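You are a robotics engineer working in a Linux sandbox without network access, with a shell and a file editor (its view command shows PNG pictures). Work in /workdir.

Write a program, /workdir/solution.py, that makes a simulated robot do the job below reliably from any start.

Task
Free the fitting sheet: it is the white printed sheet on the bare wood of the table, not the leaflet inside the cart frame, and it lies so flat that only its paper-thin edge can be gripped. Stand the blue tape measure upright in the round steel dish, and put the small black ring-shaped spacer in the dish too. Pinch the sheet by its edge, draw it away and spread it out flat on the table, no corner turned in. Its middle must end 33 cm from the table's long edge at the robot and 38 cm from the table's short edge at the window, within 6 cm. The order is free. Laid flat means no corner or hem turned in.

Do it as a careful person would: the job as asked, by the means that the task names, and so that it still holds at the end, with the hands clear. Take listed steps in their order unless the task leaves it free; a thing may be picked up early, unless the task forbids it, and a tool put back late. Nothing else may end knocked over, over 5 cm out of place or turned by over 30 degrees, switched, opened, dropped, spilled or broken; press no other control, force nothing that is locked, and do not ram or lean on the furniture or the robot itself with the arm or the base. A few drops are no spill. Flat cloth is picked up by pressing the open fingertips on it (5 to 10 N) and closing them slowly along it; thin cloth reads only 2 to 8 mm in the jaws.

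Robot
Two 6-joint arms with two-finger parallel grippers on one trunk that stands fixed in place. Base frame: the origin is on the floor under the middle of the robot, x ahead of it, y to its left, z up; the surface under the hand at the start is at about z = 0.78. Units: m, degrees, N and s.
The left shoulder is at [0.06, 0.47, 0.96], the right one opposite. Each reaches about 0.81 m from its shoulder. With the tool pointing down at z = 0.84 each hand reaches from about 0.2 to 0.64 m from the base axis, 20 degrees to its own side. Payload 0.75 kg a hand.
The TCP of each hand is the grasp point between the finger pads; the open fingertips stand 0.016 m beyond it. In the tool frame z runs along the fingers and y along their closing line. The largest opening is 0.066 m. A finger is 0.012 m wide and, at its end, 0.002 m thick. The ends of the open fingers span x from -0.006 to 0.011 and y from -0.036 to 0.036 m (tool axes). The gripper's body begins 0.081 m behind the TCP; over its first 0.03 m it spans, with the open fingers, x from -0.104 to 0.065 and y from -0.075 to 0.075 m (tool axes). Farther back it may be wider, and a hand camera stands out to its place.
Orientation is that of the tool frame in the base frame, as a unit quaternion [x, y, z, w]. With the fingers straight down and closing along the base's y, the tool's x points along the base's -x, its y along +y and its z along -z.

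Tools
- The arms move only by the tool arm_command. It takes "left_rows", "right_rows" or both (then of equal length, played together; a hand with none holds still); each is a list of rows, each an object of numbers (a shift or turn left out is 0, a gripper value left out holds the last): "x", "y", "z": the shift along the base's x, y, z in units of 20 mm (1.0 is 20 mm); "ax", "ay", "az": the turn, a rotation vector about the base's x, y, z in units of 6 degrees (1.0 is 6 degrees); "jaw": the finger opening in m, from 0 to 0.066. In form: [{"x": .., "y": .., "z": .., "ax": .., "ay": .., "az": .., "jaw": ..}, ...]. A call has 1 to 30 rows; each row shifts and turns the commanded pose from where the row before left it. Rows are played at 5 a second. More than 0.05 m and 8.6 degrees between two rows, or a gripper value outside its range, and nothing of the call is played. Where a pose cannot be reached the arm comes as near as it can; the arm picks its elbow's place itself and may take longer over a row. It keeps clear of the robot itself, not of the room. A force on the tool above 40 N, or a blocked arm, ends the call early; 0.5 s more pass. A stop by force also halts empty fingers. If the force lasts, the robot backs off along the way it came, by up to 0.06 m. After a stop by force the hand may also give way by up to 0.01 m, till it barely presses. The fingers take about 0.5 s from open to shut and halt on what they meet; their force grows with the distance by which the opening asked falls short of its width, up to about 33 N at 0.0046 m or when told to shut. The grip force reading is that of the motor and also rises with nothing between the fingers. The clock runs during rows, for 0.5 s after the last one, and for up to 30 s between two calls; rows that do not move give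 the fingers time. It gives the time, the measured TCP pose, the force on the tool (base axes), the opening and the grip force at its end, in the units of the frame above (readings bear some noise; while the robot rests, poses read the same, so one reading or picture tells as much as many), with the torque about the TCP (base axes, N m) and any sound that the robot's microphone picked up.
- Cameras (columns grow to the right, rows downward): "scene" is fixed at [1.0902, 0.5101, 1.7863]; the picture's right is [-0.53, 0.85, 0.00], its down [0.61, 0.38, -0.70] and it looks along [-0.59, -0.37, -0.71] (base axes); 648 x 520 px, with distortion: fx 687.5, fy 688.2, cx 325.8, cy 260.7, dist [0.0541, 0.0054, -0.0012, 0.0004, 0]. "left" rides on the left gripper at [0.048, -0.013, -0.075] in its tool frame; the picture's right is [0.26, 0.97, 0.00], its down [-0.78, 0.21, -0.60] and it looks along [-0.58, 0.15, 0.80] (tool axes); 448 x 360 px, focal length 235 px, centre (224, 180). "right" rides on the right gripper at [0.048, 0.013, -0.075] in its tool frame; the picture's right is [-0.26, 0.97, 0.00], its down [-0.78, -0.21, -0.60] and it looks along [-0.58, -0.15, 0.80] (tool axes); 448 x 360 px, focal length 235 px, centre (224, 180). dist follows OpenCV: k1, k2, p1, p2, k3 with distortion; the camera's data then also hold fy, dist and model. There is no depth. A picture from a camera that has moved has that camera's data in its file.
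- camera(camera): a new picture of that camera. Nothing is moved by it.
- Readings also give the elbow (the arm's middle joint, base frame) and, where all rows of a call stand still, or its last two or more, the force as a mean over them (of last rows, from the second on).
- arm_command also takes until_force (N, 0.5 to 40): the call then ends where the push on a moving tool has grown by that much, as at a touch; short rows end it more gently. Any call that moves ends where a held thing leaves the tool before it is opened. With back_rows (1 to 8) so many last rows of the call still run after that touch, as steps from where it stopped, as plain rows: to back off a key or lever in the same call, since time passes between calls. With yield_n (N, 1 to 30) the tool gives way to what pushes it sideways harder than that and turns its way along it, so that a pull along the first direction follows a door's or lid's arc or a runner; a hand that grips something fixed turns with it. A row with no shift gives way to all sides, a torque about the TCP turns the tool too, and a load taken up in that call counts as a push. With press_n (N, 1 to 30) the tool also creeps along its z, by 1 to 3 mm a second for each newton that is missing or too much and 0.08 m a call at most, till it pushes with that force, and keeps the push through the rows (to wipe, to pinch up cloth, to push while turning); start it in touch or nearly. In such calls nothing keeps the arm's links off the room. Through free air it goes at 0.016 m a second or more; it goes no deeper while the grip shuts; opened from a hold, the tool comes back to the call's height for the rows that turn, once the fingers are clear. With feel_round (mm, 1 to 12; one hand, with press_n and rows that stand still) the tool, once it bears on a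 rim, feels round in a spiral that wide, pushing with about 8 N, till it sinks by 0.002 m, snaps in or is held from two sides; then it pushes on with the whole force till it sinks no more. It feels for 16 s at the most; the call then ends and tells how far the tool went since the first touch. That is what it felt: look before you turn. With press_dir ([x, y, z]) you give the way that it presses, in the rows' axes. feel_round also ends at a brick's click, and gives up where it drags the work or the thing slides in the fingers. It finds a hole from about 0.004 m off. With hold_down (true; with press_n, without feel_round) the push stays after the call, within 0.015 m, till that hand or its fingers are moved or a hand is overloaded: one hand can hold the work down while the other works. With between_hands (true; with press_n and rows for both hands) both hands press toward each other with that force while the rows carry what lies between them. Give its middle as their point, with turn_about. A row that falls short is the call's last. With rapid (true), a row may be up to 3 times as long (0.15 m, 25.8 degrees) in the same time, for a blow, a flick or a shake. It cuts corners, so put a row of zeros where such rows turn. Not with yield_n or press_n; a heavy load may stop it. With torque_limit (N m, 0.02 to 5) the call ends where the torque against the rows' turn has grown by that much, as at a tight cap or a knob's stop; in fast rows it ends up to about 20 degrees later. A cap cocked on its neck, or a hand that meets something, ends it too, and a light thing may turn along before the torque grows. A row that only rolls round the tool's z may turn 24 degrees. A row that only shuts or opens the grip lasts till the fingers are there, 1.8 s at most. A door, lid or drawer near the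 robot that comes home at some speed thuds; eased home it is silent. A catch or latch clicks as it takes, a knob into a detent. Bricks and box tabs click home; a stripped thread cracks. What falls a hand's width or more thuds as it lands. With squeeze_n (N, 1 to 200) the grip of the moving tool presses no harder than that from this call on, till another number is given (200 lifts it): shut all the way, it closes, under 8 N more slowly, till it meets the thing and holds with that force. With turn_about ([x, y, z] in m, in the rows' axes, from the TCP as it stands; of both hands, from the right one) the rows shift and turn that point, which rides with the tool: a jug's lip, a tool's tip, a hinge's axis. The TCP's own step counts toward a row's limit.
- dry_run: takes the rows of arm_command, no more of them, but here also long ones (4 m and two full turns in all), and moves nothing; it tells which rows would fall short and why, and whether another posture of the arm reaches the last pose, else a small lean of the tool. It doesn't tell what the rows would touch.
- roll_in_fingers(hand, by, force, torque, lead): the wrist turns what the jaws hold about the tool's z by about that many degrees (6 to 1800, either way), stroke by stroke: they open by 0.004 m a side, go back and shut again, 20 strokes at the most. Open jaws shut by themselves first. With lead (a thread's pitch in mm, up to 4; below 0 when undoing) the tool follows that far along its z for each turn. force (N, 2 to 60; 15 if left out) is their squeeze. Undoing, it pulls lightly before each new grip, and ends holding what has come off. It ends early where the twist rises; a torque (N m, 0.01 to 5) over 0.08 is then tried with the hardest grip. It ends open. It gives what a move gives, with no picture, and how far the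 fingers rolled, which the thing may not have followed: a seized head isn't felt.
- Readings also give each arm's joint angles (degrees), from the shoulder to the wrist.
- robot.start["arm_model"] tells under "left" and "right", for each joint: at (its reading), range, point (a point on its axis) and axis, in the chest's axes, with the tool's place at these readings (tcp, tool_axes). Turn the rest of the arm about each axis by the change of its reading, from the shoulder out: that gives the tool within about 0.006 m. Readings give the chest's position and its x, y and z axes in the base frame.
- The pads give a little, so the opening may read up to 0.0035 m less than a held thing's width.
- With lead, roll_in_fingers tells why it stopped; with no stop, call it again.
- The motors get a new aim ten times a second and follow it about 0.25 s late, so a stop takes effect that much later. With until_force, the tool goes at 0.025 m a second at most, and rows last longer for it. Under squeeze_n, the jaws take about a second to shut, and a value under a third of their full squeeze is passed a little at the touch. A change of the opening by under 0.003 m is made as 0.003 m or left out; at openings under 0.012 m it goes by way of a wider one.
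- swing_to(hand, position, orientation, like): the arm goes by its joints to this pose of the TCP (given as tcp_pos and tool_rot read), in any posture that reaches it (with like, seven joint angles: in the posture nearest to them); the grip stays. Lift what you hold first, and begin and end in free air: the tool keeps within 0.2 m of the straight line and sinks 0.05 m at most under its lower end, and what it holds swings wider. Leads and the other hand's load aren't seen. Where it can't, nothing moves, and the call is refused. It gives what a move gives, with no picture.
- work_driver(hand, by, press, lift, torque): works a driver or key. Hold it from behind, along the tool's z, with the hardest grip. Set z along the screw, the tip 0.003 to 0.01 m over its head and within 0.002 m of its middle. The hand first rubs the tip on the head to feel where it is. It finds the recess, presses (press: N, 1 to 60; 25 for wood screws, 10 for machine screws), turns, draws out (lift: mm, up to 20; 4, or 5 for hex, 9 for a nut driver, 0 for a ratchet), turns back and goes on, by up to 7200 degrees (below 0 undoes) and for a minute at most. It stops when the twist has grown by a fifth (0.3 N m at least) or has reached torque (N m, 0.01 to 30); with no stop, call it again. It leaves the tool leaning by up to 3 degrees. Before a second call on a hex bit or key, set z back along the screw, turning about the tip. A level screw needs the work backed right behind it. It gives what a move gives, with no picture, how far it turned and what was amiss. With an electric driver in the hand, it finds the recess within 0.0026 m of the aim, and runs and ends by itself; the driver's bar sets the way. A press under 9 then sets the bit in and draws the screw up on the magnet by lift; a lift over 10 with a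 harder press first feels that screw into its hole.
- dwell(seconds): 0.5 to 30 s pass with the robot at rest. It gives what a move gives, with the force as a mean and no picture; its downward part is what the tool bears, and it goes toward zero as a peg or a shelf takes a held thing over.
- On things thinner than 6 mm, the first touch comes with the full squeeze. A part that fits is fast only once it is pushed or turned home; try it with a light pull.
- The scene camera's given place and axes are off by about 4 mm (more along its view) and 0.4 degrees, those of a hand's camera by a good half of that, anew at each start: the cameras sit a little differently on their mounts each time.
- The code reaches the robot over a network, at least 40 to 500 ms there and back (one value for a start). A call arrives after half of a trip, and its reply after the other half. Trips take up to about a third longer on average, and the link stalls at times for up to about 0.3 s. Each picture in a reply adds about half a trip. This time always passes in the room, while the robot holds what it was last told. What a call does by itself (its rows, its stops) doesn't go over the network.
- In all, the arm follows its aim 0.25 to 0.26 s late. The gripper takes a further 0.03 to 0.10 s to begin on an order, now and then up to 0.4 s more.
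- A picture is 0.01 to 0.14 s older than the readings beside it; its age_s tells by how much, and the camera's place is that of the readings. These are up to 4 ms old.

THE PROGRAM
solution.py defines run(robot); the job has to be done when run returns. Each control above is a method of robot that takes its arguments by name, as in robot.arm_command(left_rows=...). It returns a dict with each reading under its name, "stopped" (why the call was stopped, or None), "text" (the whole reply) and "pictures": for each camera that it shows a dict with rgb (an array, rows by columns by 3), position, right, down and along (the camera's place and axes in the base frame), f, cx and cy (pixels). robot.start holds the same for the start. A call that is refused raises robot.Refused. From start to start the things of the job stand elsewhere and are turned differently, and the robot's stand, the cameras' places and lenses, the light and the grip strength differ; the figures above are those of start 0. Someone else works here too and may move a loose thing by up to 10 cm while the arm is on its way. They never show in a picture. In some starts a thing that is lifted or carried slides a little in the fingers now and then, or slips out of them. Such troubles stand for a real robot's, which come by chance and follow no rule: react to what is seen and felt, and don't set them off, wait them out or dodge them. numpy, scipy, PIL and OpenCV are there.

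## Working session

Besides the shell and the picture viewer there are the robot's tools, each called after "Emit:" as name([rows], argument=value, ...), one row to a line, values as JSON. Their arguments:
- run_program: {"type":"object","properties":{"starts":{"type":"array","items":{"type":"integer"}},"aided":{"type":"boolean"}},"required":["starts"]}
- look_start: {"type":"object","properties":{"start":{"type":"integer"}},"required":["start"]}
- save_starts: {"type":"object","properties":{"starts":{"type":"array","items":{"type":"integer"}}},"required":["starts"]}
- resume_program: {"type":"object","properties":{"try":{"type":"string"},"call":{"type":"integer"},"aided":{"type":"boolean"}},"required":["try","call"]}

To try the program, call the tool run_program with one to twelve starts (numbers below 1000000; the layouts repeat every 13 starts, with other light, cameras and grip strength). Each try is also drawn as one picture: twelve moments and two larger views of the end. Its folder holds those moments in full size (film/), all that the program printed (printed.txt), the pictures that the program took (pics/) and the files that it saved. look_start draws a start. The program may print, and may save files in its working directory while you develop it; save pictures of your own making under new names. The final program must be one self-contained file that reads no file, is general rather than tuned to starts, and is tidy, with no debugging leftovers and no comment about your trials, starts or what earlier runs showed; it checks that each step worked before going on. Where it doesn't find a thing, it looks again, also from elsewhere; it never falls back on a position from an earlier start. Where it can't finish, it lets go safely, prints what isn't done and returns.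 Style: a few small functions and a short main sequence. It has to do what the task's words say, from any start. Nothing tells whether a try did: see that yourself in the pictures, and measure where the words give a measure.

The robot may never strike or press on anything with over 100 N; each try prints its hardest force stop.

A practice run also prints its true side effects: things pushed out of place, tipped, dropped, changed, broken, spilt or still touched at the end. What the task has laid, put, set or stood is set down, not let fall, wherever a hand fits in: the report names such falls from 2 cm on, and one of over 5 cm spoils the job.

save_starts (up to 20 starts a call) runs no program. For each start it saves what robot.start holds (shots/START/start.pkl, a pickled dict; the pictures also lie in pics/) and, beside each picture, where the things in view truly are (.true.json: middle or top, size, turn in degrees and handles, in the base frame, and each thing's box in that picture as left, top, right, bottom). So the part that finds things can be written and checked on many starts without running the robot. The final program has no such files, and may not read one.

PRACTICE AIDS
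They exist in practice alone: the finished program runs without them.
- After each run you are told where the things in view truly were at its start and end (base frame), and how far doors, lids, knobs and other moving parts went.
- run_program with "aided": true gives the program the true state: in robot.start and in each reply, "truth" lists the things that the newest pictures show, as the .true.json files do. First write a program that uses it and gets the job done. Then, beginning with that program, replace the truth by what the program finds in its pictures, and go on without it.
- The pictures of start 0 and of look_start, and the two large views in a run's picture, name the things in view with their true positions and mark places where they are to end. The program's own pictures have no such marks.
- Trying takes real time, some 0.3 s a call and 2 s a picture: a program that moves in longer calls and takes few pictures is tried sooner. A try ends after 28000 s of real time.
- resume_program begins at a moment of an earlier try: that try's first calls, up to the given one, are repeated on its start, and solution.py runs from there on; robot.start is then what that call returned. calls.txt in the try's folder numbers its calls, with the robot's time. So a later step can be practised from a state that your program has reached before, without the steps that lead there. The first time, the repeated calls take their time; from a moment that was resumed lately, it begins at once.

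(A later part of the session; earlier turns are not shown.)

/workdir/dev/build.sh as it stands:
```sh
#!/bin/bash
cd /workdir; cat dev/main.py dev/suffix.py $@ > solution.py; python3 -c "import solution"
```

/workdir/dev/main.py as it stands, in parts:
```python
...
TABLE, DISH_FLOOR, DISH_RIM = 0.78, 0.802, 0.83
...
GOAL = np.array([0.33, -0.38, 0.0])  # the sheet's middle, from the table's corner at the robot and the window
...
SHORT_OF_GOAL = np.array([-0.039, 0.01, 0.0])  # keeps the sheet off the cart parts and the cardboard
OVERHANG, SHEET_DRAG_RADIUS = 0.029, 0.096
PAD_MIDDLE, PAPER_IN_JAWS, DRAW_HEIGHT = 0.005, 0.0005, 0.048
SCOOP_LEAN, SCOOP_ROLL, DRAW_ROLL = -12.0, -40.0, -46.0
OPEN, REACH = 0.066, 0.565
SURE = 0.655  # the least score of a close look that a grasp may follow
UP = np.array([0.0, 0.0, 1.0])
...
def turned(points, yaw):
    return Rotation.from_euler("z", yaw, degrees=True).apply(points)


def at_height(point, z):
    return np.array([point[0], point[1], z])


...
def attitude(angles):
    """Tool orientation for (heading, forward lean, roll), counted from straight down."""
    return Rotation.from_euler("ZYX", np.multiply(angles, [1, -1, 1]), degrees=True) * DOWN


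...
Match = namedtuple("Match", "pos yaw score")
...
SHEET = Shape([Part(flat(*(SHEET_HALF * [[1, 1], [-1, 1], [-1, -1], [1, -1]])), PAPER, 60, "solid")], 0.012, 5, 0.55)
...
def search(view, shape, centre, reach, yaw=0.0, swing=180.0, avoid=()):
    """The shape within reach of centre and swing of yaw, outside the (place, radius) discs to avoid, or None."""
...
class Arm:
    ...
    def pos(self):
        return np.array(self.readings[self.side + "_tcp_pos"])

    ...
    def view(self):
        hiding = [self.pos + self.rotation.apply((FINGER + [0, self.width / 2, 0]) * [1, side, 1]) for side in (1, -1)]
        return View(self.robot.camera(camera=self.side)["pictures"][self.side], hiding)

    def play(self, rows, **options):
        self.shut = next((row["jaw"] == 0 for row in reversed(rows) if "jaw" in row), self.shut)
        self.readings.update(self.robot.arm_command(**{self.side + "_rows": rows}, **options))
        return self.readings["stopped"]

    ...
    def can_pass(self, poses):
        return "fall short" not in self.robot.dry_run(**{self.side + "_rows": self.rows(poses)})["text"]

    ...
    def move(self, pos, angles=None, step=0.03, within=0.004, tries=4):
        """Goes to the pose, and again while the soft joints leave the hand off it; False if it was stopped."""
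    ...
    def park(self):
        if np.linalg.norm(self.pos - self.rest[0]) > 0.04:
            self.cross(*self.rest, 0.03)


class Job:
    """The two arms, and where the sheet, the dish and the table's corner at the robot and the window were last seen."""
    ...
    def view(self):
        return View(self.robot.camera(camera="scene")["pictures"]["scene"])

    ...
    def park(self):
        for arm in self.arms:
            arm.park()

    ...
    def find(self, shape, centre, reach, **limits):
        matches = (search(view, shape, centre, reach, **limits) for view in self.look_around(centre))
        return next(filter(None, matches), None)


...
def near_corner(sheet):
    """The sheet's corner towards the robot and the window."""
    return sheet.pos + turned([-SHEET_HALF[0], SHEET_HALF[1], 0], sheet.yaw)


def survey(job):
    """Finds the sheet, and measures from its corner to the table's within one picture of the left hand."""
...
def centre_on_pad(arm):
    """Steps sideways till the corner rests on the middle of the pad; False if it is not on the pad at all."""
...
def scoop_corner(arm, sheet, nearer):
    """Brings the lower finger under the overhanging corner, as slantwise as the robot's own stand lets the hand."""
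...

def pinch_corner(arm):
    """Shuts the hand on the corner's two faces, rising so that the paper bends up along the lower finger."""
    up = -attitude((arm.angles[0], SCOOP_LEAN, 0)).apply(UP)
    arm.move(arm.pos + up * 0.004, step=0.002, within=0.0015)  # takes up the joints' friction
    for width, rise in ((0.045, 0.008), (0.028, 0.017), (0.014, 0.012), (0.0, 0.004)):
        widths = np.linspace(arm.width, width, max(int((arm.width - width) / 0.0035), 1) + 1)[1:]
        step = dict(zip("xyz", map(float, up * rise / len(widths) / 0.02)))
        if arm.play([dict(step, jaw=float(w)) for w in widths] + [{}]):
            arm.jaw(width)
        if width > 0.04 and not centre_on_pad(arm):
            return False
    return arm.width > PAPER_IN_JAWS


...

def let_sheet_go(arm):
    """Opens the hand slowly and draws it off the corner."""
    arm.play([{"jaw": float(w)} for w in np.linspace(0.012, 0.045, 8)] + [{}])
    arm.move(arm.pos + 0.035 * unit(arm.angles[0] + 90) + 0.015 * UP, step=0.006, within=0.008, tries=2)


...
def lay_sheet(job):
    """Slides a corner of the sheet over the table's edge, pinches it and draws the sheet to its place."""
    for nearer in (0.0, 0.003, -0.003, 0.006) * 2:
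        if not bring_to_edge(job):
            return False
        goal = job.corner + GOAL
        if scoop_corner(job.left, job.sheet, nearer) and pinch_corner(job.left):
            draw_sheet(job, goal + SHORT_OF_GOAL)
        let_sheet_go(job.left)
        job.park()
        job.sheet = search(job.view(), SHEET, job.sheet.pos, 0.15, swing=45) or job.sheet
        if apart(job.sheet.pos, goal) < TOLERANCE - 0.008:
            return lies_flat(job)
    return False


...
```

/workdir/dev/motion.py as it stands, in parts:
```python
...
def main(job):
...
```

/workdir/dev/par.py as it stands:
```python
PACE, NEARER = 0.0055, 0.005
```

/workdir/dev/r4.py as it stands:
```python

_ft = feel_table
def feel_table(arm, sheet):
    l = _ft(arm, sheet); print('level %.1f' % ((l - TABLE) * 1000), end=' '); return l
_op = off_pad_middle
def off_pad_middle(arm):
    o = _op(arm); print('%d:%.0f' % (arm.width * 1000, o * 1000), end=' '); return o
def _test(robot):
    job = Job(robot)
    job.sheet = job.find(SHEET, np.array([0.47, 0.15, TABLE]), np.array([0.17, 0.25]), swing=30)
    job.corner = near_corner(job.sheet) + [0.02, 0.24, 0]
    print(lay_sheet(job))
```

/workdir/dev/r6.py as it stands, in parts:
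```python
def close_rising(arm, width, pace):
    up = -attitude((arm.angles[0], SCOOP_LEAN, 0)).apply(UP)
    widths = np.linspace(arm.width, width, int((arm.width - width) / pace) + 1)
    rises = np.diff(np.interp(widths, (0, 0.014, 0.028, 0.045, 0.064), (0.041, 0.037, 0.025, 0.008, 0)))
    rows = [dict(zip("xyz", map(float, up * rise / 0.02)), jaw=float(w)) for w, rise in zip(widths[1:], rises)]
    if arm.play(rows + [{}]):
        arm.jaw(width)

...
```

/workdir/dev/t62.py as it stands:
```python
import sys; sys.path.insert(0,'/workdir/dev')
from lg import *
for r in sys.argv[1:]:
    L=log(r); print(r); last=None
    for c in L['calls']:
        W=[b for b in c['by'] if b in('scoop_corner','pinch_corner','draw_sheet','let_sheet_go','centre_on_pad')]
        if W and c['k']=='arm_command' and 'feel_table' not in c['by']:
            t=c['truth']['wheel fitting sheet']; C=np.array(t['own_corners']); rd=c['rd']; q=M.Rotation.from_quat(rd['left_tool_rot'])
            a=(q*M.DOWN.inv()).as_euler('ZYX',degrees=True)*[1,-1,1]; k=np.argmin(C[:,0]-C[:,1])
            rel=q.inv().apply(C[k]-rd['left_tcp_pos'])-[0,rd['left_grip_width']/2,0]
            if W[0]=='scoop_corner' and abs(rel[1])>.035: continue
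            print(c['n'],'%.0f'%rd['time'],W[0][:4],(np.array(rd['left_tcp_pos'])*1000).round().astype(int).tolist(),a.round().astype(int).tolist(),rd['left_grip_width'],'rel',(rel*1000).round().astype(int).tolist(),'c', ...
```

```bash
cd /workdir && python3 - <<'E'
s=open('dev/main.py').read()
a=s.index('def pinch_corner(arm):'); b=s.index('def let_sheet_go(arm):')
new='''def close_rising(arm, up, width):
    """Narrows the jaws while the hand rises, so that the paper bends up along the lower finger."""
    widths = np.linspace(arm.width, width, max(int((arm.width - width) / 0.005), 1) + 1)
    steps = np.outer(np.diff(np.interp(widths, *PINCH_RISE)), up / 0.02)
    return arm.play([dict(zip("xyz", step), jaw=w) for step, w in zip(steps.tolist(), widths[1:].tolist())] + [{}])


def pinch_corner(arm):
    """Shuts the hand on the corner's two faces, if the corner rests on the pad."""
    up = -attitude((arm.angles[0], SCOOP_LEAN, 0)).apply(UP)
    arm.move(arm.pos + up * 0.004, step=0.002, within=0.0015)  # takes up the joints' friction
    if close_rising(arm, up, 0.045) or not centre_on_pad(arm):
        return False
    return not close_rising(arm, up, 0.0) and arm.width > PAPER_IN_JAWS


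def draw_sheet(job, goal):
    """Leads the pinched sheet to the goal, low over the table and square to it, steering by the fixed camera."""
    arm, sheet = job.left, job.sheet
    angles, height = arm.angles, TABLE + DRAW_HEIGHT
    twist = 0.0
    for share in (0.1, 0.25, 0.33, 0.5, 0.85, 1.0):
        sheet = search(job.view(), SHEET, sheet.pos, 0.06, sheet.yaw, 20) or sheet
        turn = np.clip(-sheet.yaw, -8, min(8, MOST_TWIST - twist))
        twist += turn
        centre = arm.pos + turned(sheet.pos - arm.pos, turn)
        shift = (goal + turned(SHORT_OF_GOAL, sheet.yaw + turn) - centre) * [share, 0.7, 0]
        angles += [turn, 0, max(DRAW_ROLL - angles[2], -6)]
        arm.move(at_height(arm.pos + shift, height), angles, step=0.012, within=0.005, tries=2)
        sheet = Match(at_height(centre + shift, TABLE), sheet.yaw + turn, 0)
        if arm.width < PAPER_IN_JAWS:
            break
    job.sheet = sheet


'''
s=s[:a]+new+s[b:]
s=s.replace('''SCOOP_LEAN, SCOOP_ROLL, DRAW_ROLL = -12.0, -40.0, -46.0
''','''SCOOP_LEAN, SCOOP_ROLL, DRAW_ROLL, MOST_TWIST = -12.0, -40.0, -46.0, 20.0
PINCH_RISE = (0, 0.014, 0.028, 0.045, 0.064), (0.041, 0.037, 0.025, 0.008, 0)  # openings, and the hand's rise at them
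''')
s=s.replace("draw_sheet(job, goal + SHORT_OF_GOAL)","draw_sheet(job, goal)")
s=s.replace("for nearer in (0.0, 0.003, -0.003, 0.006) * 2:","for nearer in (0.004, 0.007, 0.001) * 2:")
open('dev/main.py','w').write(s)
E
dev/build.sh dev/r4.py; awk 'length>120' dev/main.py
```

```text
(no output)
```

Emit:
resume_program(try="108_start3036", call=168, aided=true)

```text
start 3036: the program ran to its end; ended at 273 s after 66 calls; force stops 0; side effects: none; picture: runs/111_start3036/film.png
truly, at the start (base frame, m): tape measure middle [0.456, 0.156, 0.814], turned 43.0 degrees; parts dish top [0.38, -0.14, 0.802], turned 90.0 degrees; wheel spacer middle [0.474, 0.057, 0.791], turned -69.0 degrees; wheel fitting sheet middle [0.415, 0.135, 0.78], its own corners [[0.533, 0.001, 0.78], [0.513, 0.284, 0.78], [0.297, 0.269, 0.78], [0.317, -0.014, 0.78]], 100% lying open; assembly table right end top [0.61, 0.14, 0.78], turned 90.0 degrees; steel parts dish middle [0.38, -0.14, 0.809], turned 90.0 degrees; lock nut middle [0.512, -0.218, 0.849], turned 90.0 degrees; tow handle middle [0.763, 0.4, 0.793], turned 90.0 degrees
truly, at the end (base frame, m): tape measure middle [0.387, -0.137, 0.836], turned -93.0 degrees; parts dish top [0.38, -0.142, 0.802], turned 88.0 degrees; wheel spacer middle [0.341, -0.143, 0.813], turned -121.0 degrees; wheel fitting sheet middle [0.574, 0.145, 0.78], its own corners [[0.679, 0.001, 0.78], [0.685, 0.285, 0.78], [0.469, 0.29, 0.78], [0.463, 0.006, 0.78]], 100% lying open; assembly table right end top [0.61, 0.14, 0.78], turned 90.0 degrees; steel parts dish middle [0.38, -0.142, 0.809], turned 88.0 degrees; lock nut middle [0.512, -0.218, 0.849], turned 90.0 degrees
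level -4.0 44:2 True
sur+ bri+ sco+ pin+ dra lie+ stops 0
```

Emit:
resume_program(try="108_start3040", call=202, aided=true)

```text
start 3040: the program ran to its end; ended at 291 s after 63 calls; force stops 0; side effects: none; picture: runs/112_start3040/film.png
truly, at the start (base frame, m): tape measure middle [0.435, 0.221, 0.814], turned 177.0 degrees; parts dish top [0.38, -0.14, 0.802], turned 90.0 degrees; wheel spacer middle [0.332, 0.072, 0.791], turned 63.0 degrees; wheel fitting sheet middle [0.415, 0.135, 0.78], its own corners [[0.533, 0.001, 0.78], [0.513, 0.284, 0.78], [0.297, 0.269, 0.78], [0.317, -0.014, 0.78]], 100% lying open; assembly table right end top [0.61, 0.14, 0.78], turned 90.0 degrees; steel parts dish middle [0.38, -0.14, 0.809], turned 90.0 degrees; lock nut middle [0.512, -0.218, 0.849], turned 90.0 degrees
truly, at the end (base frame, m): tape measure middle [0.406, -0.134, 0.836], turned 92.0 degrees; wheel spacer middle [0.349, -0.13, 0.813], turned -1.0 degrees; wheel fitting sheet middle [0.571, 0.16, 0.78], its own corners [[0.679, 0.018, 0.78], [0.679, 0.302, 0.78], [0.463, 0.302, 0.78], [0.463, 0.018, 0.78]], 100% lying open; assembly table right end top [0.61, 0.14, 0.78], turned 90.0 degrees; steel parts dish middle [0.38, -0.14, 0.809], turned 90.0 degrees; lock nut middle [0.512, -0.218, 0.849], turned 90.0 degrees; lock nut middle [0.333, -0.542, 0.849], turned 90.0 degrees
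level 13.6 45:4 True
sur+ bri+ sco+ pin+ dra lie+ stops 0
```

```bash
cd /workdir && python3 dev/t62.py 111_start3036 | tail -18;  python3 dev/t62.py 112_start3040 | tail -18
```

```text
35 242 scoo [251, 255, 790] [18, -12, -40] 0.0661 rel [-1, -9, -12] c [0.354, 0.141] yaw 2 [0, 0, 4, -1]
36 243 scoo [253, 255, 788] [18, -12, -40] 0.0661 rel [1, -10, -14] c [0.354, 0.141] yaw 2 [0, 0, 4, -1]
37 244 scoo [251, 255, 788] [18, -12, -40] 0.0661 rel [-1, -10, -13] c [0.354, 0.141] yaw 2 [0, 0, 3, -1]
38 245 pinc [249, 255, 787] [18, -13, -39] 0.0661 rel [-4, -9, -11] c [0.354, 0.141] yaw 2 [0, 0, 0, -1]
39 246 pinc [253, 254, 790] [18, -12, -40] 0.0661 rel [1, -9, -14] c [0.354, 0.141] yaw 2 [0, 0, 6, -1]
40 247 pinc [253, 255, 791] [18, -12, -40] 0.0661 rel [1, -9, -13] c [0.354, 0.141] yaw 2 [0, 0, 6, -1]
41 249 pinc [252, 255, 799] [17, -12, -40] 0.0448 rel [1, -9, -20] c [0.354, 0.141] yaw 2 [0, 0, 25, -1]
43 251 pinc [259, 258, 829] [18, -12, -40] 0.0018 rel [-2, -10, -14] c [0.354, 0.137] yaw -0 [0, 2, 65, 1]
45 253 draw [282, 264, 836] [17, -11, -46] 0.0018 rel [-4, -10, -14] c [0.372, 0.136] yaw -6 [0, 11, 71, 0]
46 253 draw [282, 264, 830] [18, -12, -46] 0.0018 rel [-4, -11, -14] c [0.373, 0.136] yaw -5 [0, 7, 66, 0]
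48 255 draw [330, 265, 827] [22, -12, -46] 0.0018 rel [-4, -12, -14] c [0.428, 0.141] yaw -2 [0, 9, 63, 0]
50 257 draw [377, 266, 826] [24, -12, -46] 0.0018 rel [-3, -10, -14] c [0.479, 0.145] yaw -1 [0, 9, 62, 0]
52 259 draw [426, 266, 826] [24, -12, -46] 0.0018 rel [-2, -10, -15] c [0.526, 0.146] yaw -1 [0, 9, 62, 0]
54 260 draw [468, 266, 828] [24, -12, -46] 0.0018 rel [-2, -10, -15] c [0.566, 0.145] yaw -1 [0, 7, 64, 0]
56 261 draw [476, 266, 827] [24, -12, -46] 0.0018 rel [-2, -9, -15] c [0.574, 0.145] yaw -1 [0, 9, 63, 0]
57 264 let_ [477, 266, 828] [24, -13, -46] 0.0444 rel [-7, -8, -7] c [0.573, 0.145] yaw -1 [0, 0, 41, 0]
58 266 let_ [464, 298, 832] [25, -13, -45] 0.0444 rel [-13, 7, 42] c [0.574, 0.145] yaw -1 [0, 0, 0, 0]
59 267 let_ [463, 298, 842] [24, -13, -46] 0.0444 rel [-16, 14, 49] c [0.574, 0.145] yaw -1 [0, 0, 0, 0]
32 260 scoo [286, 266, 804] [33, -12, -40] 0.0659 rel [12, 20, -16] c [0.351, 0.158] yaw -0 [0, 0, 5, -1]
33 261 scoo [286, 265, 804] [33, -12, -40] 0.0659 rel [12, 21, -17] c [0.351, 0.158] yaw -0 [0, 0, 6, -1]
34 262 pinc [284, 266, 804] [33, -13, -39] 0.0659 rel [11, 20, -14] c [0.351, 0.158] yaw -0 [0, 0, 4, -1]
35 264 pinc [290, 266, 809] [33, -12, -40] 0.0659 rel [15, 21, -17] c [0.351, 0.158] yaw -0 [0, 0, 11, -1]
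36 264 pinc [290, 266, 809] [33, -12, -40] 0.0659 rel [16, 21, -18] c [0.351, 0.158] yaw -0 [0, 0, 12, -1]
37 266 pinc [286, 264, 808] [33, -12, -39] 0.0659 rel [11, 21, -18] c [0.351, 0.158] yaw -0 [0, 0, 11, -1]
38 267 pinc [286, 264, 815] [33, -12, -40] 0.045 rel [13, 21, -20] c [0.352, 0.156] yaw -0 [0, 0, 26, -1]
40 270 pinc [288, 269, 845] [33, -13, -39] 0.0014 rel [16, 18, -1] c [0.359, 0.143] yaw -1 [0, 1, 58, 0]
42 271 draw [313, 282, 838] [31, -12, -46] 0.0014 rel [22, 21, -2] c [0.366, 0.144] yaw -7 [0, 4, 48, -1]
43 272 draw [311, 285, 828] [31, -13, -45] 0.0014 rel [22, 22, -2] c [0.366, 0.145] yaw -6 [0, 6, 38, -1]
45 274 draw [359, 296, 828] [36, -13, -46] 0.0014 rel [21, 22, -2] c [0.415, 0.156] yaw -7 [0, 9, 39, 0]
47 275 draw [405, 297, 827] [43, -13, -46] 0.0014 rel [20, 22, -4] c [0.483, 0.169] yaw 2 [0, 10, 38, 0]
49 277 draw [454, 294, 826] [41, -13, -46] 0.0014 rel [19, 21, -2] c [0.535, 0.166] yaw 2 [0, 12, 37, 0]
51 278 draw [488, 293, 827] [39, -13, -46] 0.0014 rel [18, 18, -1] c [0.566, 0.161] yaw 0 [0, 8, 38, 0]
53 280 draw [494, 292, 828] [39, -13, -46] 0.0014 rel [17, 18, 0] c [0.571, 0.161] yaw -1 [0, 7, 39, 0]
54 282 let_ [496, 292, 829] [39, -13, -46] 0.0446 rel [12, 17, 2] c [0.571, 0.16] yaw 0 [0, 0, 22, 0]
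55 284 let_ [477, 317, 836] [39, -14, -46] 0.0446 rel [7, 18, 44] c [0.571, 0.16] yaw 0 [0, 0, 0, 0]
56 285 let_ [472, 323, 839] [40, -14, -45] 0.0454 rel [6, 14, 51] c [0.571, 0.16] yaw 0 [0, 0, 0, 0]
```

```bash
cd /workdir && cat > dev/r6.py <<'E'

def close_rising(arm, up, width):
    pace, roll = PAR[0] if width else PAR[1]
    widths = np.linspace(arm.width, width, max(int((arm.width - width) / pace), 1) + 1)
    steps = np.outer(np.diff(np.interp(widths, *PINCH_RISE)), up / 0.02)
    rows = [dict(zip("xyz", step), jaw=w) for step, w in zip(steps.tolist(), widths[1:].tolist())]
    axis = attitude((arm.angles[0], SCOOP_LEAN, 0)).apply([-1, 0, 0])
    n = min(len(rows), 4)
    for r in rows[:n]: r.update(zip(('ax', 'ay', 'az'), (axis * roll / n / 6).tolist()))
    print('short' if 'fall short' in arm.robot.dry_run(left_rows=rows)['text'] else 'ok', end=' ')
    return arm.play(rows + [{}])

def _test(robot):
    job = Job(robot)
    job.sheet = job.find(SHEET, np.array([0.47, 0.15, TABLE]), np.array([0.17, 0.25]), swing=30)
    job.corner = near_corner(job.sheet) + [0.02, 0.24, 0]
    survey(job)
    goal = job.corner + GOAL
    if scoop_corner(job.left, job.sheet, 0.004) and pinch_corner(job.left):
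        draw_sheet(job, goal)
    let_sheet_go(job.left)
    job.park(); job.view()
E
echo "PAR = (0.005, 0), (0.005, -7)" > dev/par.py; dev/build.sh dev/r6.py dev/par.py
```

```text
(no output)
```

Emit:
resume_program(try="108_start3040", call=202, aided=true)

```text
start 3040: the program ran to its end; ended at 292 s after 63 calls; force stops 0; side effects: none; picture: runs/113_start3040/film.png
truly, at the start (base frame, m): tape measure middle [0.435, 0.221, 0.814], turned 177.0 degrees; parts dish top [0.38, -0.14, 0.802], turned 90.0 degrees; wheel spacer middle [0.332, 0.072, 0.791], turned 63.0 degrees; wheel fitting sheet middle [0.415, 0.135, 0.78], its own corners [[0.533, 0.001, 0.78], [0.513, 0.284, 0.78], [0.297, 0.269, 0.78], [0.317, -0.014, 0.78]], 100% lying open; assembly table right end top [0.61, 0.14, 0.78], turned 90.0 degrees; steel parts dish middle [0.38, -0.14, 0.809], turned 90.0 degrees; lock nut middle [0.512, -0.218, 0.849], turned 90.0 degrees
truly, at the end (base frame, m): tape measure middle [0.406, -0.134, 0.836], turned 92.0 degrees; wheel spacer middle [0.349, -0.13, 0.813], turned -1.0 degrees; wheel fitting sheet middle [0.575, 0.16, 0.78], its own corners [[0.685, 0.019, 0.78], [0.682, 0.303, 0.78], [0.466, 0.301, 0.782], [0.469, 0.017, 0.78]], 100% lying open; assembly table right end top [0.61, 0.14, 0.78], turned 90.0 degrees; steel parts dish middle [0.38, -0.14, 0.809], turned 90.0 degrees; lock nut middle [0.512, -0.218, 0.849], turned 90.0 degrees; lock nut middle [0.333, -0.542, 0.849], turned 90.0 degrees
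ok ok sur+ sco+ pin+ dra stops 0
```

```bash
cd /workdir && python3 dev/t62.py 113_start3040 | tail -15; echo "PAR = (0.005, 0), (0.011, 0)" > dev/par.py; dev/build.sh dev/r6.py dev/par.py
```

```text
37 265 pinc [283, 264, 804] [33, -12, -39] 0.0659 rel [10, 20, -15] c [0.35, 0.157] yaw -1 [0, 0, 5, -1]
38 266 pinc [284, 266, 806] [33, -12, -39] 0.0659 rel [12, 20, -14] c [0.35, 0.157] yaw -1 [0, 0, 6, -1]
39 268 pinc [286, 265, 809] [33, -12, -40] 0.0659 rel [13, 21, -16] c [0.35, 0.157] yaw -1 [0, 0, 10, -1]
41 269 pinc [288, 264, 819] [32, -12, -41] 0.045 rel [16, 21, -22] c [0.35, 0.157] yaw -0 [0, 0, 31, -1]
44 272 pinc [296, 266, 852] [32, -12, -48] 0.0014 rel [22, 20, -23] c [0.351, 0.153] yaw -1 [0, 4, 76, 0]
46 274 draw [317, 270, 834] [35, -11, -46] 0.0014 rel [23, 22, -23] c [0.378, 0.159] yaw 1 [0, 5, 58, 0]
47 274 draw [319, 269, 829] [36, -12, -46] 0.0014 rel [23, 22, -23] c [0.384, 0.161] yaw 4 [0, 6, 53, 1]
49 276 draw [368, 271, 827] [31, -12, -46] 0.0014 rel [21, 20, -21] c [0.429, 0.156] yaw -1 [0, 7, 51, 0]
51 278 draw [414, 272, 828] [31, -12, -46] 0.0014 rel [20, 19, -21] c [0.477, 0.158] yaw -0 [0, 8, 52, 1]
53 279 draw [463, 274, 827] [32, -12, -46] 0.0014 rel [20, 18, -21] c [0.53, 0.161] yaw 1 [0, 7, 52, 1]
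55 281 draw [496, 275, 827] [32, -12, -46] 0.0014 rel [19, 17, -20] c [0.566, 0.162] yaw 1 [0, 6, 52, 1]
57 282 draw [506, 274, 829] [32, -12, -46] 0.0014 rel [18, 17, -20] c [0.575, 0.16] yaw 1 [0, 3, 54, 0]
58 284 let_ [507, 274, 829] [32, -12, -46] 0.0446 rel [15, 17, -14] c [0.575, 0.16] yaw 1 [0, 0, 34, 0]
59 286 let_ [489, 302, 833] [32, -13, -45] 0.0446 rel [8, 24, 30] c [0.575, 0.16] yaw 1 [0, 0, 2, 0]
60 287 let_ [489, 305, 843] [32, -12, -46] 0.0446 rel [8, 30, 38] c [0.575, 0.16] yaw 1 [0, 0, 2, 0]
```

Emit:
resume_program(try="108_start3040", call=202, aided=true)

```text
start 3040: the program ran to its end; ended at 289 s after 60 calls; force stops 0; side effects: none; picture: runs/114_start3040/film.png
truly, at the start (base frame, m): tape measure middle [0.435, 0.221, 0.814], turned 177.0 degrees; parts dish top [0.38, -0.14, 0.802], turned 90.0 degrees; wheel spacer middle [0.332, 0.072, 0.791], turned 63.0 degrees; wheel fitting sheet middle [0.415, 0.135, 0.78], its own corners [[0.533, 0.001, 0.78], [0.513, 0.284, 0.78], [0.297, 0.269, 0.78], [0.317, -0.014, 0.78]], 100% lying open; assembly table right end top [0.61, 0.14, 0.78], turned 90.0 degrees; steel parts dish middle [0.38, -0.14, 0.809], turned 90.0 degrees; lock nut middle [0.512, -0.218, 0.849], turned 90.0 degrees
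truly, at the end (base frame, m): tape measure middle [0.406, -0.134, 0.836], turned 92.0 degrees; wheel spacer middle [0.349, -0.13, 0.813], turned -1.0 degrees; wheel fitting sheet middle [0.568, 0.163, 0.78], its own corners [[0.681, 0.024, 0.78], [0.672, 0.308, 0.78], [0.456, 0.302, 0.78], [0.465, 0.018, 0.78]], 100% lying open; assembly table right end top [0.61, 0.14, 0.78], turned 90.0 degrees; steel parts dish middle [0.38, -0.14, 0.809], turned 90.0 degrees; lock nut middle [0.512, -0.218, 0.849], turned 90.0 degrees; lock nut middle [0.333, -0.542, 0.849], turned 90.0 degrees
ok ok sur+ sco+ pin+ dra stops 0
```

```bash
cd /workdir && python3 dev/t62.py 114_start3040 | tail -15
```

```text
34 263 pinc [288, 267, 807] [33, -12, -40] 0.0659 rel [13, 21, -15] c [0.351, 0.157] yaw -0 [0, 0, 7, -1]
35 264 pinc [290, 266, 812] [33, -11, -41] 0.0659 rel [16, 21, -16] c [0.351, 0.157] yaw -0 [0, 0, 13, -1]
36 265 pinc [288, 267, 811] [33, -12, -40] 0.0659 rel [14, 21, -15] c [0.351, 0.157] yaw -0 [0, 0, 11, -1]
38 267 pinc [286, 267, 818] [32, -12, -40] 0.045 rel [15, 21, -18] c [0.351, 0.157] yaw -0 [0, 0, 27, -1]
41 268 pinc [288, 273, 848] [32, -13, -39] 0.0014 rel [17, 17, 0] c [0.36, 0.148] yaw -1 [0, 4, 60, 0]
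43 270 draw [318, 280, 839] [34, -11, -47] 0.0014 rel [24, 21, -1] c [0.376, 0.143] yaw -6 [0, 16, 48, 0]
44 271 draw [310, 283, 827] [34, -13, -45] 0.0014 rel [24, 23, -1] c [0.379, 0.15] yaw 0 [0, 8, 37, 0]
46 272 draw [352, 291, 825] [32, -13, -45] 0.0014 rel [23, 22, 0] c [0.418, 0.155] yaw -3 [0, 5, 34, 0]
47 273 draw [359, 293, 827] [32, -13, -46] 0.0014 rel [23, 22, 0] c [0.422, 0.155] yaw -4 [0, 5, 36, 0]
49 275 draw [404, 291, 830] [36, -12, -47] 0.0014 rel [22, 21, -1] c [0.478, 0.159] yaw 0 [0, 6, 39, 0]
51 276 draw [449, 293, 827] [38, -13, -46] 0.0014 rel [19, 20, 0] c [0.529, 0.163] yaw 2 [0, 7, 37, 0]
53 278 draw [488, 295, 827] [37, -13, -46] 0.0014 rel [19, 19, 2] c [0.568, 0.164] yaw 1 [0, 7, 36, 0]
55 281 let_ [491, 292, 830] [37, -13, -47] 0.0446 rel [15, 18, 5] c [0.569, 0.163] yaw 2 [0, 0, 22, 0]
56 283 let_ [472, 318, 834] [36, -13, -46] 0.0446 rel [9, 16, 43] c [0.568, 0.163] yaw 2 [0, 0, 0, 0]
57 284 let_ [468, 324, 840] [37, -13, -46] 0.0454 rel [9, 16, 52] c [0.568, 0.163] yaw 2 [0, 0, 0, 0]
```

```bash
cd /workdir && python3 - <<'E'
s=open('dev/main.py').read()
a=s.index('def close_rising('); b=s.index('def let_sheet_go(arm):')
new='''def close_rising(arm, up, width):
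    """Narrows the jaws while the hand rises and flattens, so that the paper bends up along the lower finger."""
    widths = np.linspace(arm.width, width, max(int((arm.width - width) / 0.005), 1) + 1)
    rises, rolls = (np.interp(widths, PINCH_WIDTHS, values) for values in (PINCH_RISES, PINCH_ROLLS))
    poses = np.r_[arm.pos, arm.angles] + np.outer(rises - rises[0], [*up, 0, 0, 0])
    poses[:, 5] += rolls - rolls[0]
    return arm.play([dict(row, jaw=w) for row, w in zip(arm.rows(poses[1:]), widths[1:].tolist())] + [{}])


def pinch_corner(arm):
    """Shuts the hand on the corner's two faces, if the corner rests on the pad."""
    up = -attitude((arm.angles[0], SCOOP_LEAN, 0)).apply(UP)
    arm.move(arm.pos + up * 0.004, step=0.002, within=0.0015)  # takes up the joints' friction
    if close_rising(arm, up, 0.045) or not centre_on_pad(arm):
        return False
    return not close_rising(arm, up, 0.0) and arm.width > PAPER_IN_JAWS


def draw_sheet(job, goal):
    """Leads the pinched sheet to the goal, low over the table and square to it, steering by the fixed camera."""
    arm, sheet = job.left, job.sheet
    heading, height, twist = arm.angles[0], arm.pos[2] - DRAW_DROP, 0.0
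    for share in (0.1, 0.25, 0.33, 0.5, 0.85, 1.0):
        sheet = search(job.view(), SHEET, sheet.pos, 0.06, sheet.yaw, 20) or sheet
        turn = np.clip(-sheet.yaw, -8, min(8, MOST_TWIST - twist))
        twist += turn
        centre = arm.pos + turned(sheet.pos - arm.pos, turn)
        shift = (goal + turned(SHORT_OF_GOAL, sheet.yaw + turn) - centre) * [share, 0.7, 0]
        angles = heading + twist, SCOOP_LEAN, DRAW_ROLL
        arm.move(at_height(arm.pos + shift, height), angles, step=0.012, within=0.005, tries=2)
        sheet = Match(at_height(centre + shift, TABLE), sheet.yaw + turn, 0)
        if arm.width < PAPER_IN_JAWS:
            break
    job.sheet = sheet


'''
s=s[:a]+new+s[b:]
s=s.replace('''PINCH_RISE = (0, 0.014, 0.028, 0.045, 0.064), (0.041, 0.037, 0.025, 0.008, 0)  # openings, and the hand's rise at them
''','''PINCH_WIDTHS, PINCH_RISES, PINCH_ROLLS = np.transpose([
    (0.0, 0.041, DRAW_ROLL), (0.014, 0.037, DRAW_ROLL), (0.028, 0.025, DRAW_ROLL), (0.045, 0.008, -42.0),
    (0.064, 0.0, SCOOP_ROLL)])
''')
s=s.replace("PAD_MIDDLE, PAPER_IN_JAWS, DRAW_HEIGHT = 0.005, 0.0005, 0.048","PAD_MIDDLE, PAPER_IN_JAWS, DRAW_DROP = 0.005, 0.0005, 0.008")
s=s.replace("for nearer in (0.004, 0.007, 0.001) * 2:","for nearer in (0.002, 0.005, -0.001) * 2:")
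open('dev/main.py','w').write(s)
E
cat >> dev/r4.py <<'E'
_cr = close_rising
def close_rising(arm, up, width):
    p = arm.play
    def play(rows):
        print('short' if 'fall short' in arm.robot.dry_run(left_rows=rows)['text'] else 'ok', end=' '); return p(rows)
    arm.play = play
    try: return _cr(arm, up, width)
    finally: del arm.play
E
dev/build.sh dev/r4.py; awk 'length>120' dev/main.py
```

```text
(no output)
```

Emit:
resume_program(try="108_start3040", call=202, aided=true)

```text
start 3040: the program ran to its end; ended at 287 s after 59 calls; force stops 0; side effects: none; picture: runs/115_start3040/film.png
truly, at the start (base frame, m): tape measure middle [0.435, 0.221, 0.814], turned 177.0 degrees; parts dish top [0.38, -0.14, 0.802], turned 90.0 degrees; wheel spacer middle [0.332, 0.072, 0.791], turned 63.0 degrees; wheel fitting sheet middle [0.415, 0.135, 0.78], its own corners [[0.533, 0.001, 0.78], [0.513, 0.284, 0.78], [0.297, 0.269, 0.78], [0.317, -0.014, 0.78]], 100% lying open; assembly table right end top [0.61, 0.14, 0.78], turned 90.0 degrees; steel parts dish middle [0.38, -0.14, 0.809], turned 90.0 degrees; lock nut middle [0.512, -0.218, 0.849], turned 90.0 degrees
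truly, at the end (base frame, m): tape measure middle [0.406, -0.134, 0.836], turned 92.0 degrees; wheel spacer middle [0.349, -0.13, 0.813], turned -1.0 degrees; wheel fitting sheet middle [0.566, 0.166, 0.78], its own corners [[0.675, 0.024, 0.78], [0.674, 0.308, 0.78], [0.458, 0.308, 0.78], [0.459, 0.024, 0.78]], 100% lying open; assembly table right end top [0.61, 0.14, 0.78], turned 90.0 degrees; steel parts dish middle [0.38, -0.14, 0.809], turned 90.0 degrees; lock nut middle [0.512, -0.218, 0.849], turned 90.0 degrees; lock nut middle [0.333, -0.542, 0.849], turned 90.0 degrees
level 13.8 ok 45:5 ok True
sur+ bri+ sco+ pin+ dra lie+ stops 0
```

Emit:
resume_program(try="108_start3036", call=168, aided=true)

```text
start 3036: the program ran to its end; ended at 269 s after 62 calls; force stops 0; side effects: none; picture: runs/116_start3036/film.png
truly, at the start (base frame, m): tape measure middle [0.456, 0.156, 0.814], turned 43.0 degrees; parts dish top [0.38, -0.14, 0.802], turned 90.0 degrees; wheel spacer middle [0.474, 0.057, 0.791], turned -69.0 degrees; wheel fitting sheet middle [0.415, 0.135, 0.78], its own corners [[0.533, 0.001, 0.78], [0.513, 0.284, 0.78], [0.297, 0.269, 0.78], [0.317, -0.014, 0.78]], 100% lying open; assembly table right end top [0.61, 0.14, 0.78], turned 90.0 degrees; steel parts dish middle [0.38, -0.14, 0.809], turned 90.0 degrees; lock nut middle [0.512, -0.218, 0.849], turned 90.0 degrees; tow handle middle [0.763, 0.4, 0.793], turned 90.0 degrees
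truly, at the end (base frame, m): tape measure middle [0.387, -0.137, 0.836], turned -93.0 degrees; parts dish top [0.38, -0.142, 0.802], turned 88.0 degrees; wheel spacer middle [0.341, -0.143, 0.813], turned -121.0 degrees; wheel fitting sheet middle [0.571, 0.145, 0.78], its own corners [[0.679, 0.003, 0.78], [0.679, 0.287, 0.78], [0.463, 0.287, 0.78], [0.463, 0.003, 0.78]], 100% lying open; assembly table right end top [0.61, 0.14, 0.78], turned 90.0 degrees; steel parts dish middle [0.38, -0.142, 0.809], turned 88.0 degrees; lock nut middle [0.512, -0.218, 0.849], turned 90.0 degrees
level -4.1 ok 44:6 ok True
sur+ bri+ sco+ pin+ dra lie+ stops 0
```

Emit:
resume_program(try="087_start3001", call=139, aided=true)

```text
start 3001: the program ran to its end; ended at 259 s after 87 calls; force stops 0; side effects: none; picture: runs/117_start3001/film.png
truly, at the start (base frame, m): tape measure middle [0.435, 0.221, 0.814], turned 177.0 degrees; parts dish top [0.38, -0.14, 0.802], turned 90.0 degrees; wheel spacer middle [0.332, 0.072, 0.791], turned 63.0 degrees; wheel fitting sheet middle [0.415, 0.135, 0.78], its own corners [[0.533, 0.001, 0.78], [0.513, 0.284, 0.78], [0.297, 0.269, 0.78], [0.317, -0.014, 0.78]], 100% lying open; assembly table right end top [0.61, 0.14, 0.78], turned 90.0 degrees; steel parts dish middle [0.38, -0.14, 0.809], turned 90.0 degrees; lock nut middle [0.513, -0.218, 0.849], turned 90.0 degrees
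truly, at the end (base frame, m): tape measure middle [0.395, -0.136, 0.836], turned 91.0 degrees; wheel spacer middle [0.354, -0.135, 0.813], turned 0.0 degrees; wheel fitting sheet middle [0.572, 0.147, 0.78], its own corners [[0.683, 0.007, 0.78], [0.678, 0.291, 0.78], [0.462, 0.287, 0.78], [0.467, 0.003, 0.78]], 100% lying open; assembly table right end top [0.61, 0.14, 0.78], turned 90.0 degrees; steel parts dish middle [0.38, -0.14, 0.809], turned 90.0 degrees; lock nut middle [0.513, -0.218, 0.849], turned 90.0 degrees
level 13.3 ok 44:3 ok True
sur+ sli sur+ bri+ sco+ pin+ dra lie+ stops 0
```

Emit:
resume_program(try="087_start3005", call=168, aided=true)

```text
start 3005: the program ran to its end; ended at 315 s after 88 calls; force stops 0; side effects: none; picture: runs/118_start3005/film.png
truly, at the start (base frame, m): tape measure middle [0.375, 0.137, 0.814], turned -13.0 degrees; parts dish top [0.38, -0.14, 0.802], turned 90.0 degrees; wheel spacer middle [0.517, 0.082, 0.791], turned 149.0 degrees; wheel fitting sheet middle [0.415, 0.135, 0.78], its own corners [[0.533, 0.001, 0.78], [0.513, 0.284, 0.78], [0.297, 0.269, 0.78], [0.317, -0.014, 0.78]], 100% lying open; assembly table right end top [0.61, 0.14, 0.78], turned 90.0 degrees; steel parts dish middle [0.38, -0.14, 0.809], turned 90.0 degrees; lock nut middle [0.513, -0.218, 0.849], turned 90.0 degrees; tow handle middle [0.762, 0.4, 0.793], turned 90.0 degrees
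truly, at the end (base frame, m): tape measure middle [0.402, -0.142, 0.836], turned -84.0 degrees; wheel spacer middle [0.349, -0.141, 0.813], turned 74.0 degrees; wheel fitting sheet middle [0.575, 0.156, 0.78], its own corners [[0.685, 0.016, 0.78], [0.681, 0.3, 0.78], [0.465, 0.297, 0.78], [0.469, 0.013, 0.78]], 100% lying open; assembly table right end top [0.61, 0.14, 0.78], turned 90.0 degrees; steel parts dish middle [0.38, -0.14, 0.809], turned 90.0 degrees; lock nut middle [0.513, -0.218, 0.849], turned 90.0 degrees
level 11.7 ok 45:1 ok True
sur+ sli sur+ bri+ sco+ pin+ dra lie+ stops 0
```

```bash
cd /workdir && for r in 115_start3040 116_start3036 117_start3001 118_start3005; do echo $r; python3 dev/t62.py $r | grep -v scoo | tail -13 | sed -n '1,5p;10,13p'; done
```

```text
115_start3040
115_start3040
30 259 pinc [281, 267, 804] [33, -12, -39] 0.0659 rel [8, 20, -11] c [0.351, 0.158] yaw 0 [0, 0, 2, -1]
31 261 pinc [282, 268, 806] [33, -12, -39] 0.0659 rel [10, 20, -11] c [0.351, 0.158] yaw 0 [0, 0, 3, -1]
32 262 pinc [286, 267, 811] [33, -12, -40] 0.0659 rel [13, 20, -15] c [0.351, 0.158] yaw 0 [0, 0, 11, -1]
33 263 pinc [286, 265, 813] [33, -12, -41] 0.0659 rel [12, 21, -16] c [0.351, 0.158] yaw 0 [0, 0, 13, -1]
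48 275 draw [488, 294, 845] [41, -12, -46] 0.0014 rel [17, 18, 1] c [0.567, 0.166] yaw -0 [0, 16, 55, 0]
50 278 let_ [488, 294, 844] [41, -12, -46] 0.0454 rel [6, 16, 7] c [0.567, 0.166] yaw 0 [0, 0, 34, 0]
51 280 let_ [469, 320, 848] [41, -13, -45] 0.0454 rel [0, 25, 51] c [0.566, 0.166] yaw 0 [0, 0, 0, 0]
52 281 let_ [466, 321, 860] [40, -13, -46] 0.0454 rel [-4, 32, 61] c [0.566, 0.166] yaw 0 [0, 0, 0, 0]
116_start3036
116_start3036
33 241 pinc [248, 259, 787] [19, -13, -39] 0.0661 rel [-3, -11, -8] c [0.354, 0.141] yaw 2 [0, 0, -1, -1]
34 242 pinc [250, 258, 791] [18, -12, -40] 0.0661 rel [-2, -10, -9] c [0.354, 0.141] yaw 2 [0, 0, 3, -1]
41 248 draw [282, 264, 827] [18, -11, -46] 0.0014 rel [0, -9, -18] c [0.368, 0.137] yaw -4 [0, 2, 65, 0]
42 248 draw [282, 264, 822] [18, -12, -46] 0.0014 rel [1, -8, -19] c [0.367, 0.137] yaw -4 [0, 2, 61, 0]
52 257 draw [476, 265, 822] [32, -12, -46] 0.0014 rel [1, -10, -19] c [0.571, 0.144] yaw -0 [0, 6, 62, 0]
53 260 let_ [476, 264, 822] [32, -12, -46] 0.0455 rel [-4, -8, -11] c [0.571, 0.145] yaw 0 [0, 0, 38, 0]
54 262 let_ [459, 293, 825] [33, -13, -46] 0.0455 rel [-10, 4, 36] c [0.571, 0.145] yaw 0 [0, 0, 0, 0]
55 262 let_ [459, 294, 837] [32, -12, -46] 0.0455 rel [-11, 12, 44] c [0.571, 0.145] yaw 0 [0, 0, 0, 0]
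117_start3001
57 230 pinc [280, 258, 803] [34, -12, -39] 0.0657 rel [8, 20, -15] c [0.35, 0.151] yaw 0 [0, 0, 3, -1]
58 231 pinc [283, 259, 806] [35, -12, -39] 0.0657 rel [10, 21, -16] c [0.35, 0.151] yaw 0 [0, 0, 7, -1]
59 232 pinc [282, 258, 809] [34, -12, -40] 0.0657 rel [10, 20, -16] c [0.35, 0.151] yaw 0 [0, 0, 10, -1]
66 238 draw [312, 277, 848] [35, -11, -46] 0.0015 rel [18, 21, 0] c [0.368, 0.14] yaw -9 [0, 13, 56, -1]
67 239 draw [313, 278, 841] [35, -12, -46] 0.0015 rel [18, 21, 0] c [0.368, 0.139] yaw -8 [0, 8, 50, -1]
77 247 draw [490, 274, 841] [43, -12, -46] 0.0015 rel [14, 17, 0] c [0.573, 0.147] yaw 0 [0, 15, 51, 0]
78 249 let_ [491, 274, 841] [43, -12, -46] 0.0456 rel [5, 15, 6] c [0.572, 0.147] yaw 1 [0, 0, 31, 0]
79 251 let_ [469, 300, 846] [43, -13, -45] 0.0456 rel [-1, 21, 51] c [0.572, 0.147] yaw 1 [0, 0, 0, 0]
80 252 let_ [467, 301, 855] [43, -12, -46] 0.0456 rel [-3, 28, 58] c [0.572, 0.147] yaw 1 [0, 0, 0, 0]
118_start3005
58 282 pinc [283, 270, 806] [30, -12, -40] 0.0659 rel [20, 13, -8] c [0.35, 0.152] yaw 0 [0, 0, 7, -1]
59 283 pinc [284, 269, 809] [29, -11, -40] 0.0659 rel [20, 13, -9] c [0.35, 0.152] yaw 0 [0, 0, 11, -1]
60 284 pinc [281, 268, 808] [30, -12, -40] 0.0659 rel [17, 12, -10] c [0.35, 0.152] yaw 0 [0, 0, 11, -1]
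67 291 draw [309, 272, 846] [30, -11, -47] 0.0014 rel [19, 13, -14] c [0.361, 0.144] yaw -7 [0, 3, 70, 0]
68 292 draw [310, 273, 840] [30, -12, -46] 0.0014 rel [19, 13, -14] c [0.362, 0.143] yaw -7 [0, 3, 63, 0]
78 302 draw [500, 279, 840] [44, -12, -46] 0.0014 rel [16, 9, -12] c [0.576, 0.156] yaw 1 [0, 6, 65, 0]
79 304 let_ [501, 278, 841] [44, -12, -46] 0.0454 rel [7, 10, -5] c [0.575, 0.156] yaw 1 [0, 0, 42, 0]
80 307 let_ [479, 302, 845] [44, -13, -45] 0.0454 rel [-1, 29, 42] c [0.575, 0.156] yaw 1 [0, 0, 0, 0]
81 308 let_ [477, 304, 856] [44, -12, -46] 0.0454 rel [-3, 35, 51] c [0.575, 0.156] yaw 1 [0, 0, 0, 0]
```

```bash
cd /workdir && sed -i "s/'centre_on_pad')\]/'centre_on_pad','close_rising')]/" dev/t62.py && for r in 115_start3040 116_start3036 117_start3001 118_start3005; do python3 dev/t62.py $r | grep -v -E "scoo|let_" | tail -12; done
```

```text
115_start3040
30 259 pinc [281, 267, 804] [33, -12, -39] 0.0659 rel [8, 20, -11] c [0.351, 0.158] yaw 0 [0, 0, 2, -1]
31 261 pinc [282, 268, 806] [33, -12, -39] 0.0659 rel [10, 20, -11] c [0.351, 0.158] yaw 0 [0, 0, 3, -1]
32 262 pinc [286, 267, 811] [33, -12, -40] 0.0659 rel [13, 20, -15] c [0.351, 0.158] yaw 0 [0, 0, 11, -1]
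33 263 pinc [286, 265, 813] [33, -12, -41] 0.0659 rel [12, 21, -16] c [0.351, 0.158] yaw 0 [0, 0, 13, -1]
35 265 clos [289, 265, 821] [33, -12, -43] 0.045 rel [17, 22, -16] c [0.353, 0.152] yaw 0 [0, 0, 26, -1]
38 268 clos [292, 270, 853] [33, -12, -47] 0.0014 rel [21, 21, 0] c [0.357, 0.137] yaw -2 [0, 2, 62, 0]
40 269 draw [312, 284, 850] [35, -12, -47] 0.0014 rel [20, 22, 0] c [0.368, 0.147] yaw -8 [0, 16, 58, -1]
42 270 draw [357, 291, 844] [43, -12, -46] 0.0014 rel [20, 22, -1] c [0.428, 0.162] yaw -1 [0, 17, 53, 0]
44 272 draw [406, 292, 847] [43, -12, -46] 0.0014 rel [18, 21, 0] c [0.483, 0.166] yaw 0 [0, 17, 56, 0]
46 274 draw [451, 294, 844] [43, -12, -46] 0.0014 rel [17, 19, 0] c [0.532, 0.168] yaw 1 [0, 16, 53, 0]
48 275 draw [488, 294, 845] [41, -12, -46] 0.0014 rel [17, 18, 1] c [0.567, 0.166] yaw -0 [0, 16, 55, 0]
116_start3036
33 241 pinc [248, 259, 787] [19, -13, -39] 0.0661 rel [-3, -11, -8] c [0.354, 0.141] yaw 2 [0, 0, -1, -1]
34 242 pinc [250, 258, 791] [18, -12, -40] 0.0661 rel [-2, -10, -9] c [0.354, 0.141] yaw 2 [0, 0, 3, -1]
36 244 clos [255, 257, 799] [19, -12, -42] 0.0448 rel [3, -9, -18] c [0.354, 0.141] yaw 2 [0, 0, 24, -1]
39 246 clos [258, 260, 830] [18, -12, -46] 0.0014 rel [2, -10, -18] c [0.354, 0.141] yaw 1 [0, 2, 69, 0]
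41 248 draw [282, 264, 827] [18, -11, -46] 0.0014 rel [0, -9, -18] c [0.368, 0.137] yaw -4 [0, 2, 65, 0]
42 248 draw [282, 264, 822] [18, -12, -46] 0.0014 rel [1, -8, -19] c [0.367, 0.137] yaw -4 [0, 2, 61, 0]
44 250 draw [330, 264, 822] [21, -12, -47] 0.0014 rel [0, -11, -19] c [0.407, 0.13] yaw -10 [0, 6, 62, 0]
46 252 draw [379, 267, 821] [30, -12, -46] 0.0014 rel [-1, -12, -19] c [0.473, 0.143] yaw -2 [0, 6, 61, 0]
48 254 draw [428, 268, 819] [32, -12, -46] 0.0014 rel [0, -12, -18] c [0.525, 0.146] yaw -1 [0, 6, 59, 0]
50 256 draw [466, 264, 822] [32, -12, -46] 0.0014 rel [0, -10, -18] c [0.562, 0.143] yaw -0 [0, 5, 61, 0]
52 257 draw [476, 265, 822] [32, -12, -46] 0.0014 rel [1, -10, -19] c [0.571, 0.144] yaw -0 [0, 6, 62, 0]
57 230 pinc [280, 258, 803] [34, -12, -39] 0.0657 rel [8, 20, -15] c [0.35, 0.151] yaw 0 [0, 0, 3, -1]
58 231 pinc [283, 259, 806] [35, -12, -39] 0.0657 rel [10, 21, -16] c [0.35, 0.151] yaw 0 [0, 0, 7, -1]
59 232 pinc [282, 258, 809] [34, -12, -40] 0.0657 rel [10, 20, -16] c [0.35, 0.151] yaw 0 [0, 0, 10, -1]
61 234 clos [288, 258, 818] [34, -12, -42] 0.0448 rel [15, 22, -24] c [0.35, 0.15] yaw 0 [0, 0, 29, -1]
64 237 clos [290, 262, 849] [34, -12, -47] 0.0015 rel [18, 21, -1] c [0.357, 0.13] yaw -2 [0, 1, 58, 0]
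66 238 draw [312, 277, 848] [35, -11, -46] 0.0015 rel [18, 21, 0] c [0.368, 0.14] yaw -9 [0, 13, 56, -1]
67 239 draw [313, 278, 841] [35, -12, -46] 0.0015 rel [18, 21, 0] c [0.368, 0.139] yaw -8 [0, 8, 50, -1]
69 241 draw [360, 279, 841] [42, -12, -47] 0.0015 rel [18, 21, -1] c [0.429, 0.147] yaw -3 [0, 14, 50, 0]
71 242 draw [404, 278, 840] [46, -12, -46] 0.0015 rel [17, 21, -2] c [0.485, 0.154] yaw 1 [0, 15, 49, 0]
73 244 draw [451, 268, 840] [45, -12, -45] 0.0015 rel [14, 19, 0] c [0.535, 0.145] yaw 2 [0, 12, 50, 0]
75 246 draw [484, 266, 839] [43, -12, -46] 0.0015 rel [14, 17, 1] c [0.567, 0.14] yaw 1 [0, 13, 49, 0]
77 247 draw [490, 274, 841] [43, -12, -46] 0.0015 rel [14, 17, 0] c [0.573, 0.147] yaw 0 [0, 15, 51, 0]
58 282 pinc [283, 270, 806] [30, -12, -40] 0.0659 rel [20, 13, -8] c [0.35, 0.152] yaw 0 [0, 0, 7, -1]
59 283 pinc [284, 269, 809] [29, -11, -40] 0.0659 rel [20, 13, -9] c [0.35, 0.152] yaw 0 [0, 0, 11, -1]
60 284 pinc [281, 268, 808] [30, -12, -40] 0.0659 rel [17, 12, -10] c [0.35, 0.152] yaw 0 [0, 0, 11, -1]
62 286 clos [283, 268, 815] [30, -12, -42] 0.0451 rel [19, 13, -17] c [0.35, 0.152] yaw 0 [0, 0, 28, -1]
65 290 clos [287, 273, 849] [30, -12, -46] 0.0014 rel [22, 14, -14] c [0.349, 0.153] yaw -2 [0, 4, 73, 0]
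67 291 draw [309, 272, 846] [30, -11, -47] 0.0014 rel [19, 13, -14] c [0.361, 0.144] yaw -7 [0, 3, 70, 0]
68 292 draw [310, 273, 840] [30, -12, -46] 0.0014 rel [19, 13, -14] c [0.362, 0.143] yaw -7 [0, 3, 63, 0]
70 294 draw [359, 276, 840] [36, -12, -46] 0.0014 rel [17, 11, -13] c [0.406, 0.139] yaw -12 [0, 10, 65, 0]
72 297 draw [410, 279, 840] [44, -12, -46] 0.0014 rel [17, 11, -14] c [0.476, 0.152] yaw -3 [0, 10, 65, 0]
74 299 draw [456, 281, 841] [46, -12, -46] 0.0014 rel [17, 10, -14] c [0.531, 0.159] yaw 1 [0, 9, 67, 0]
76 300 draw [493, 281, 840] [46, -12, -46] 0.0014 rel [16, 9, -13] c [0.569, 0.158] yaw 0 [0, 9, 65, 0]
78 302 draw [500, 279, 840] [44, -12, -46] 0.0014 rel [16, 9, -12] c [0.576, 0.156] yaw 1 [0, 6, 65, 0]
```

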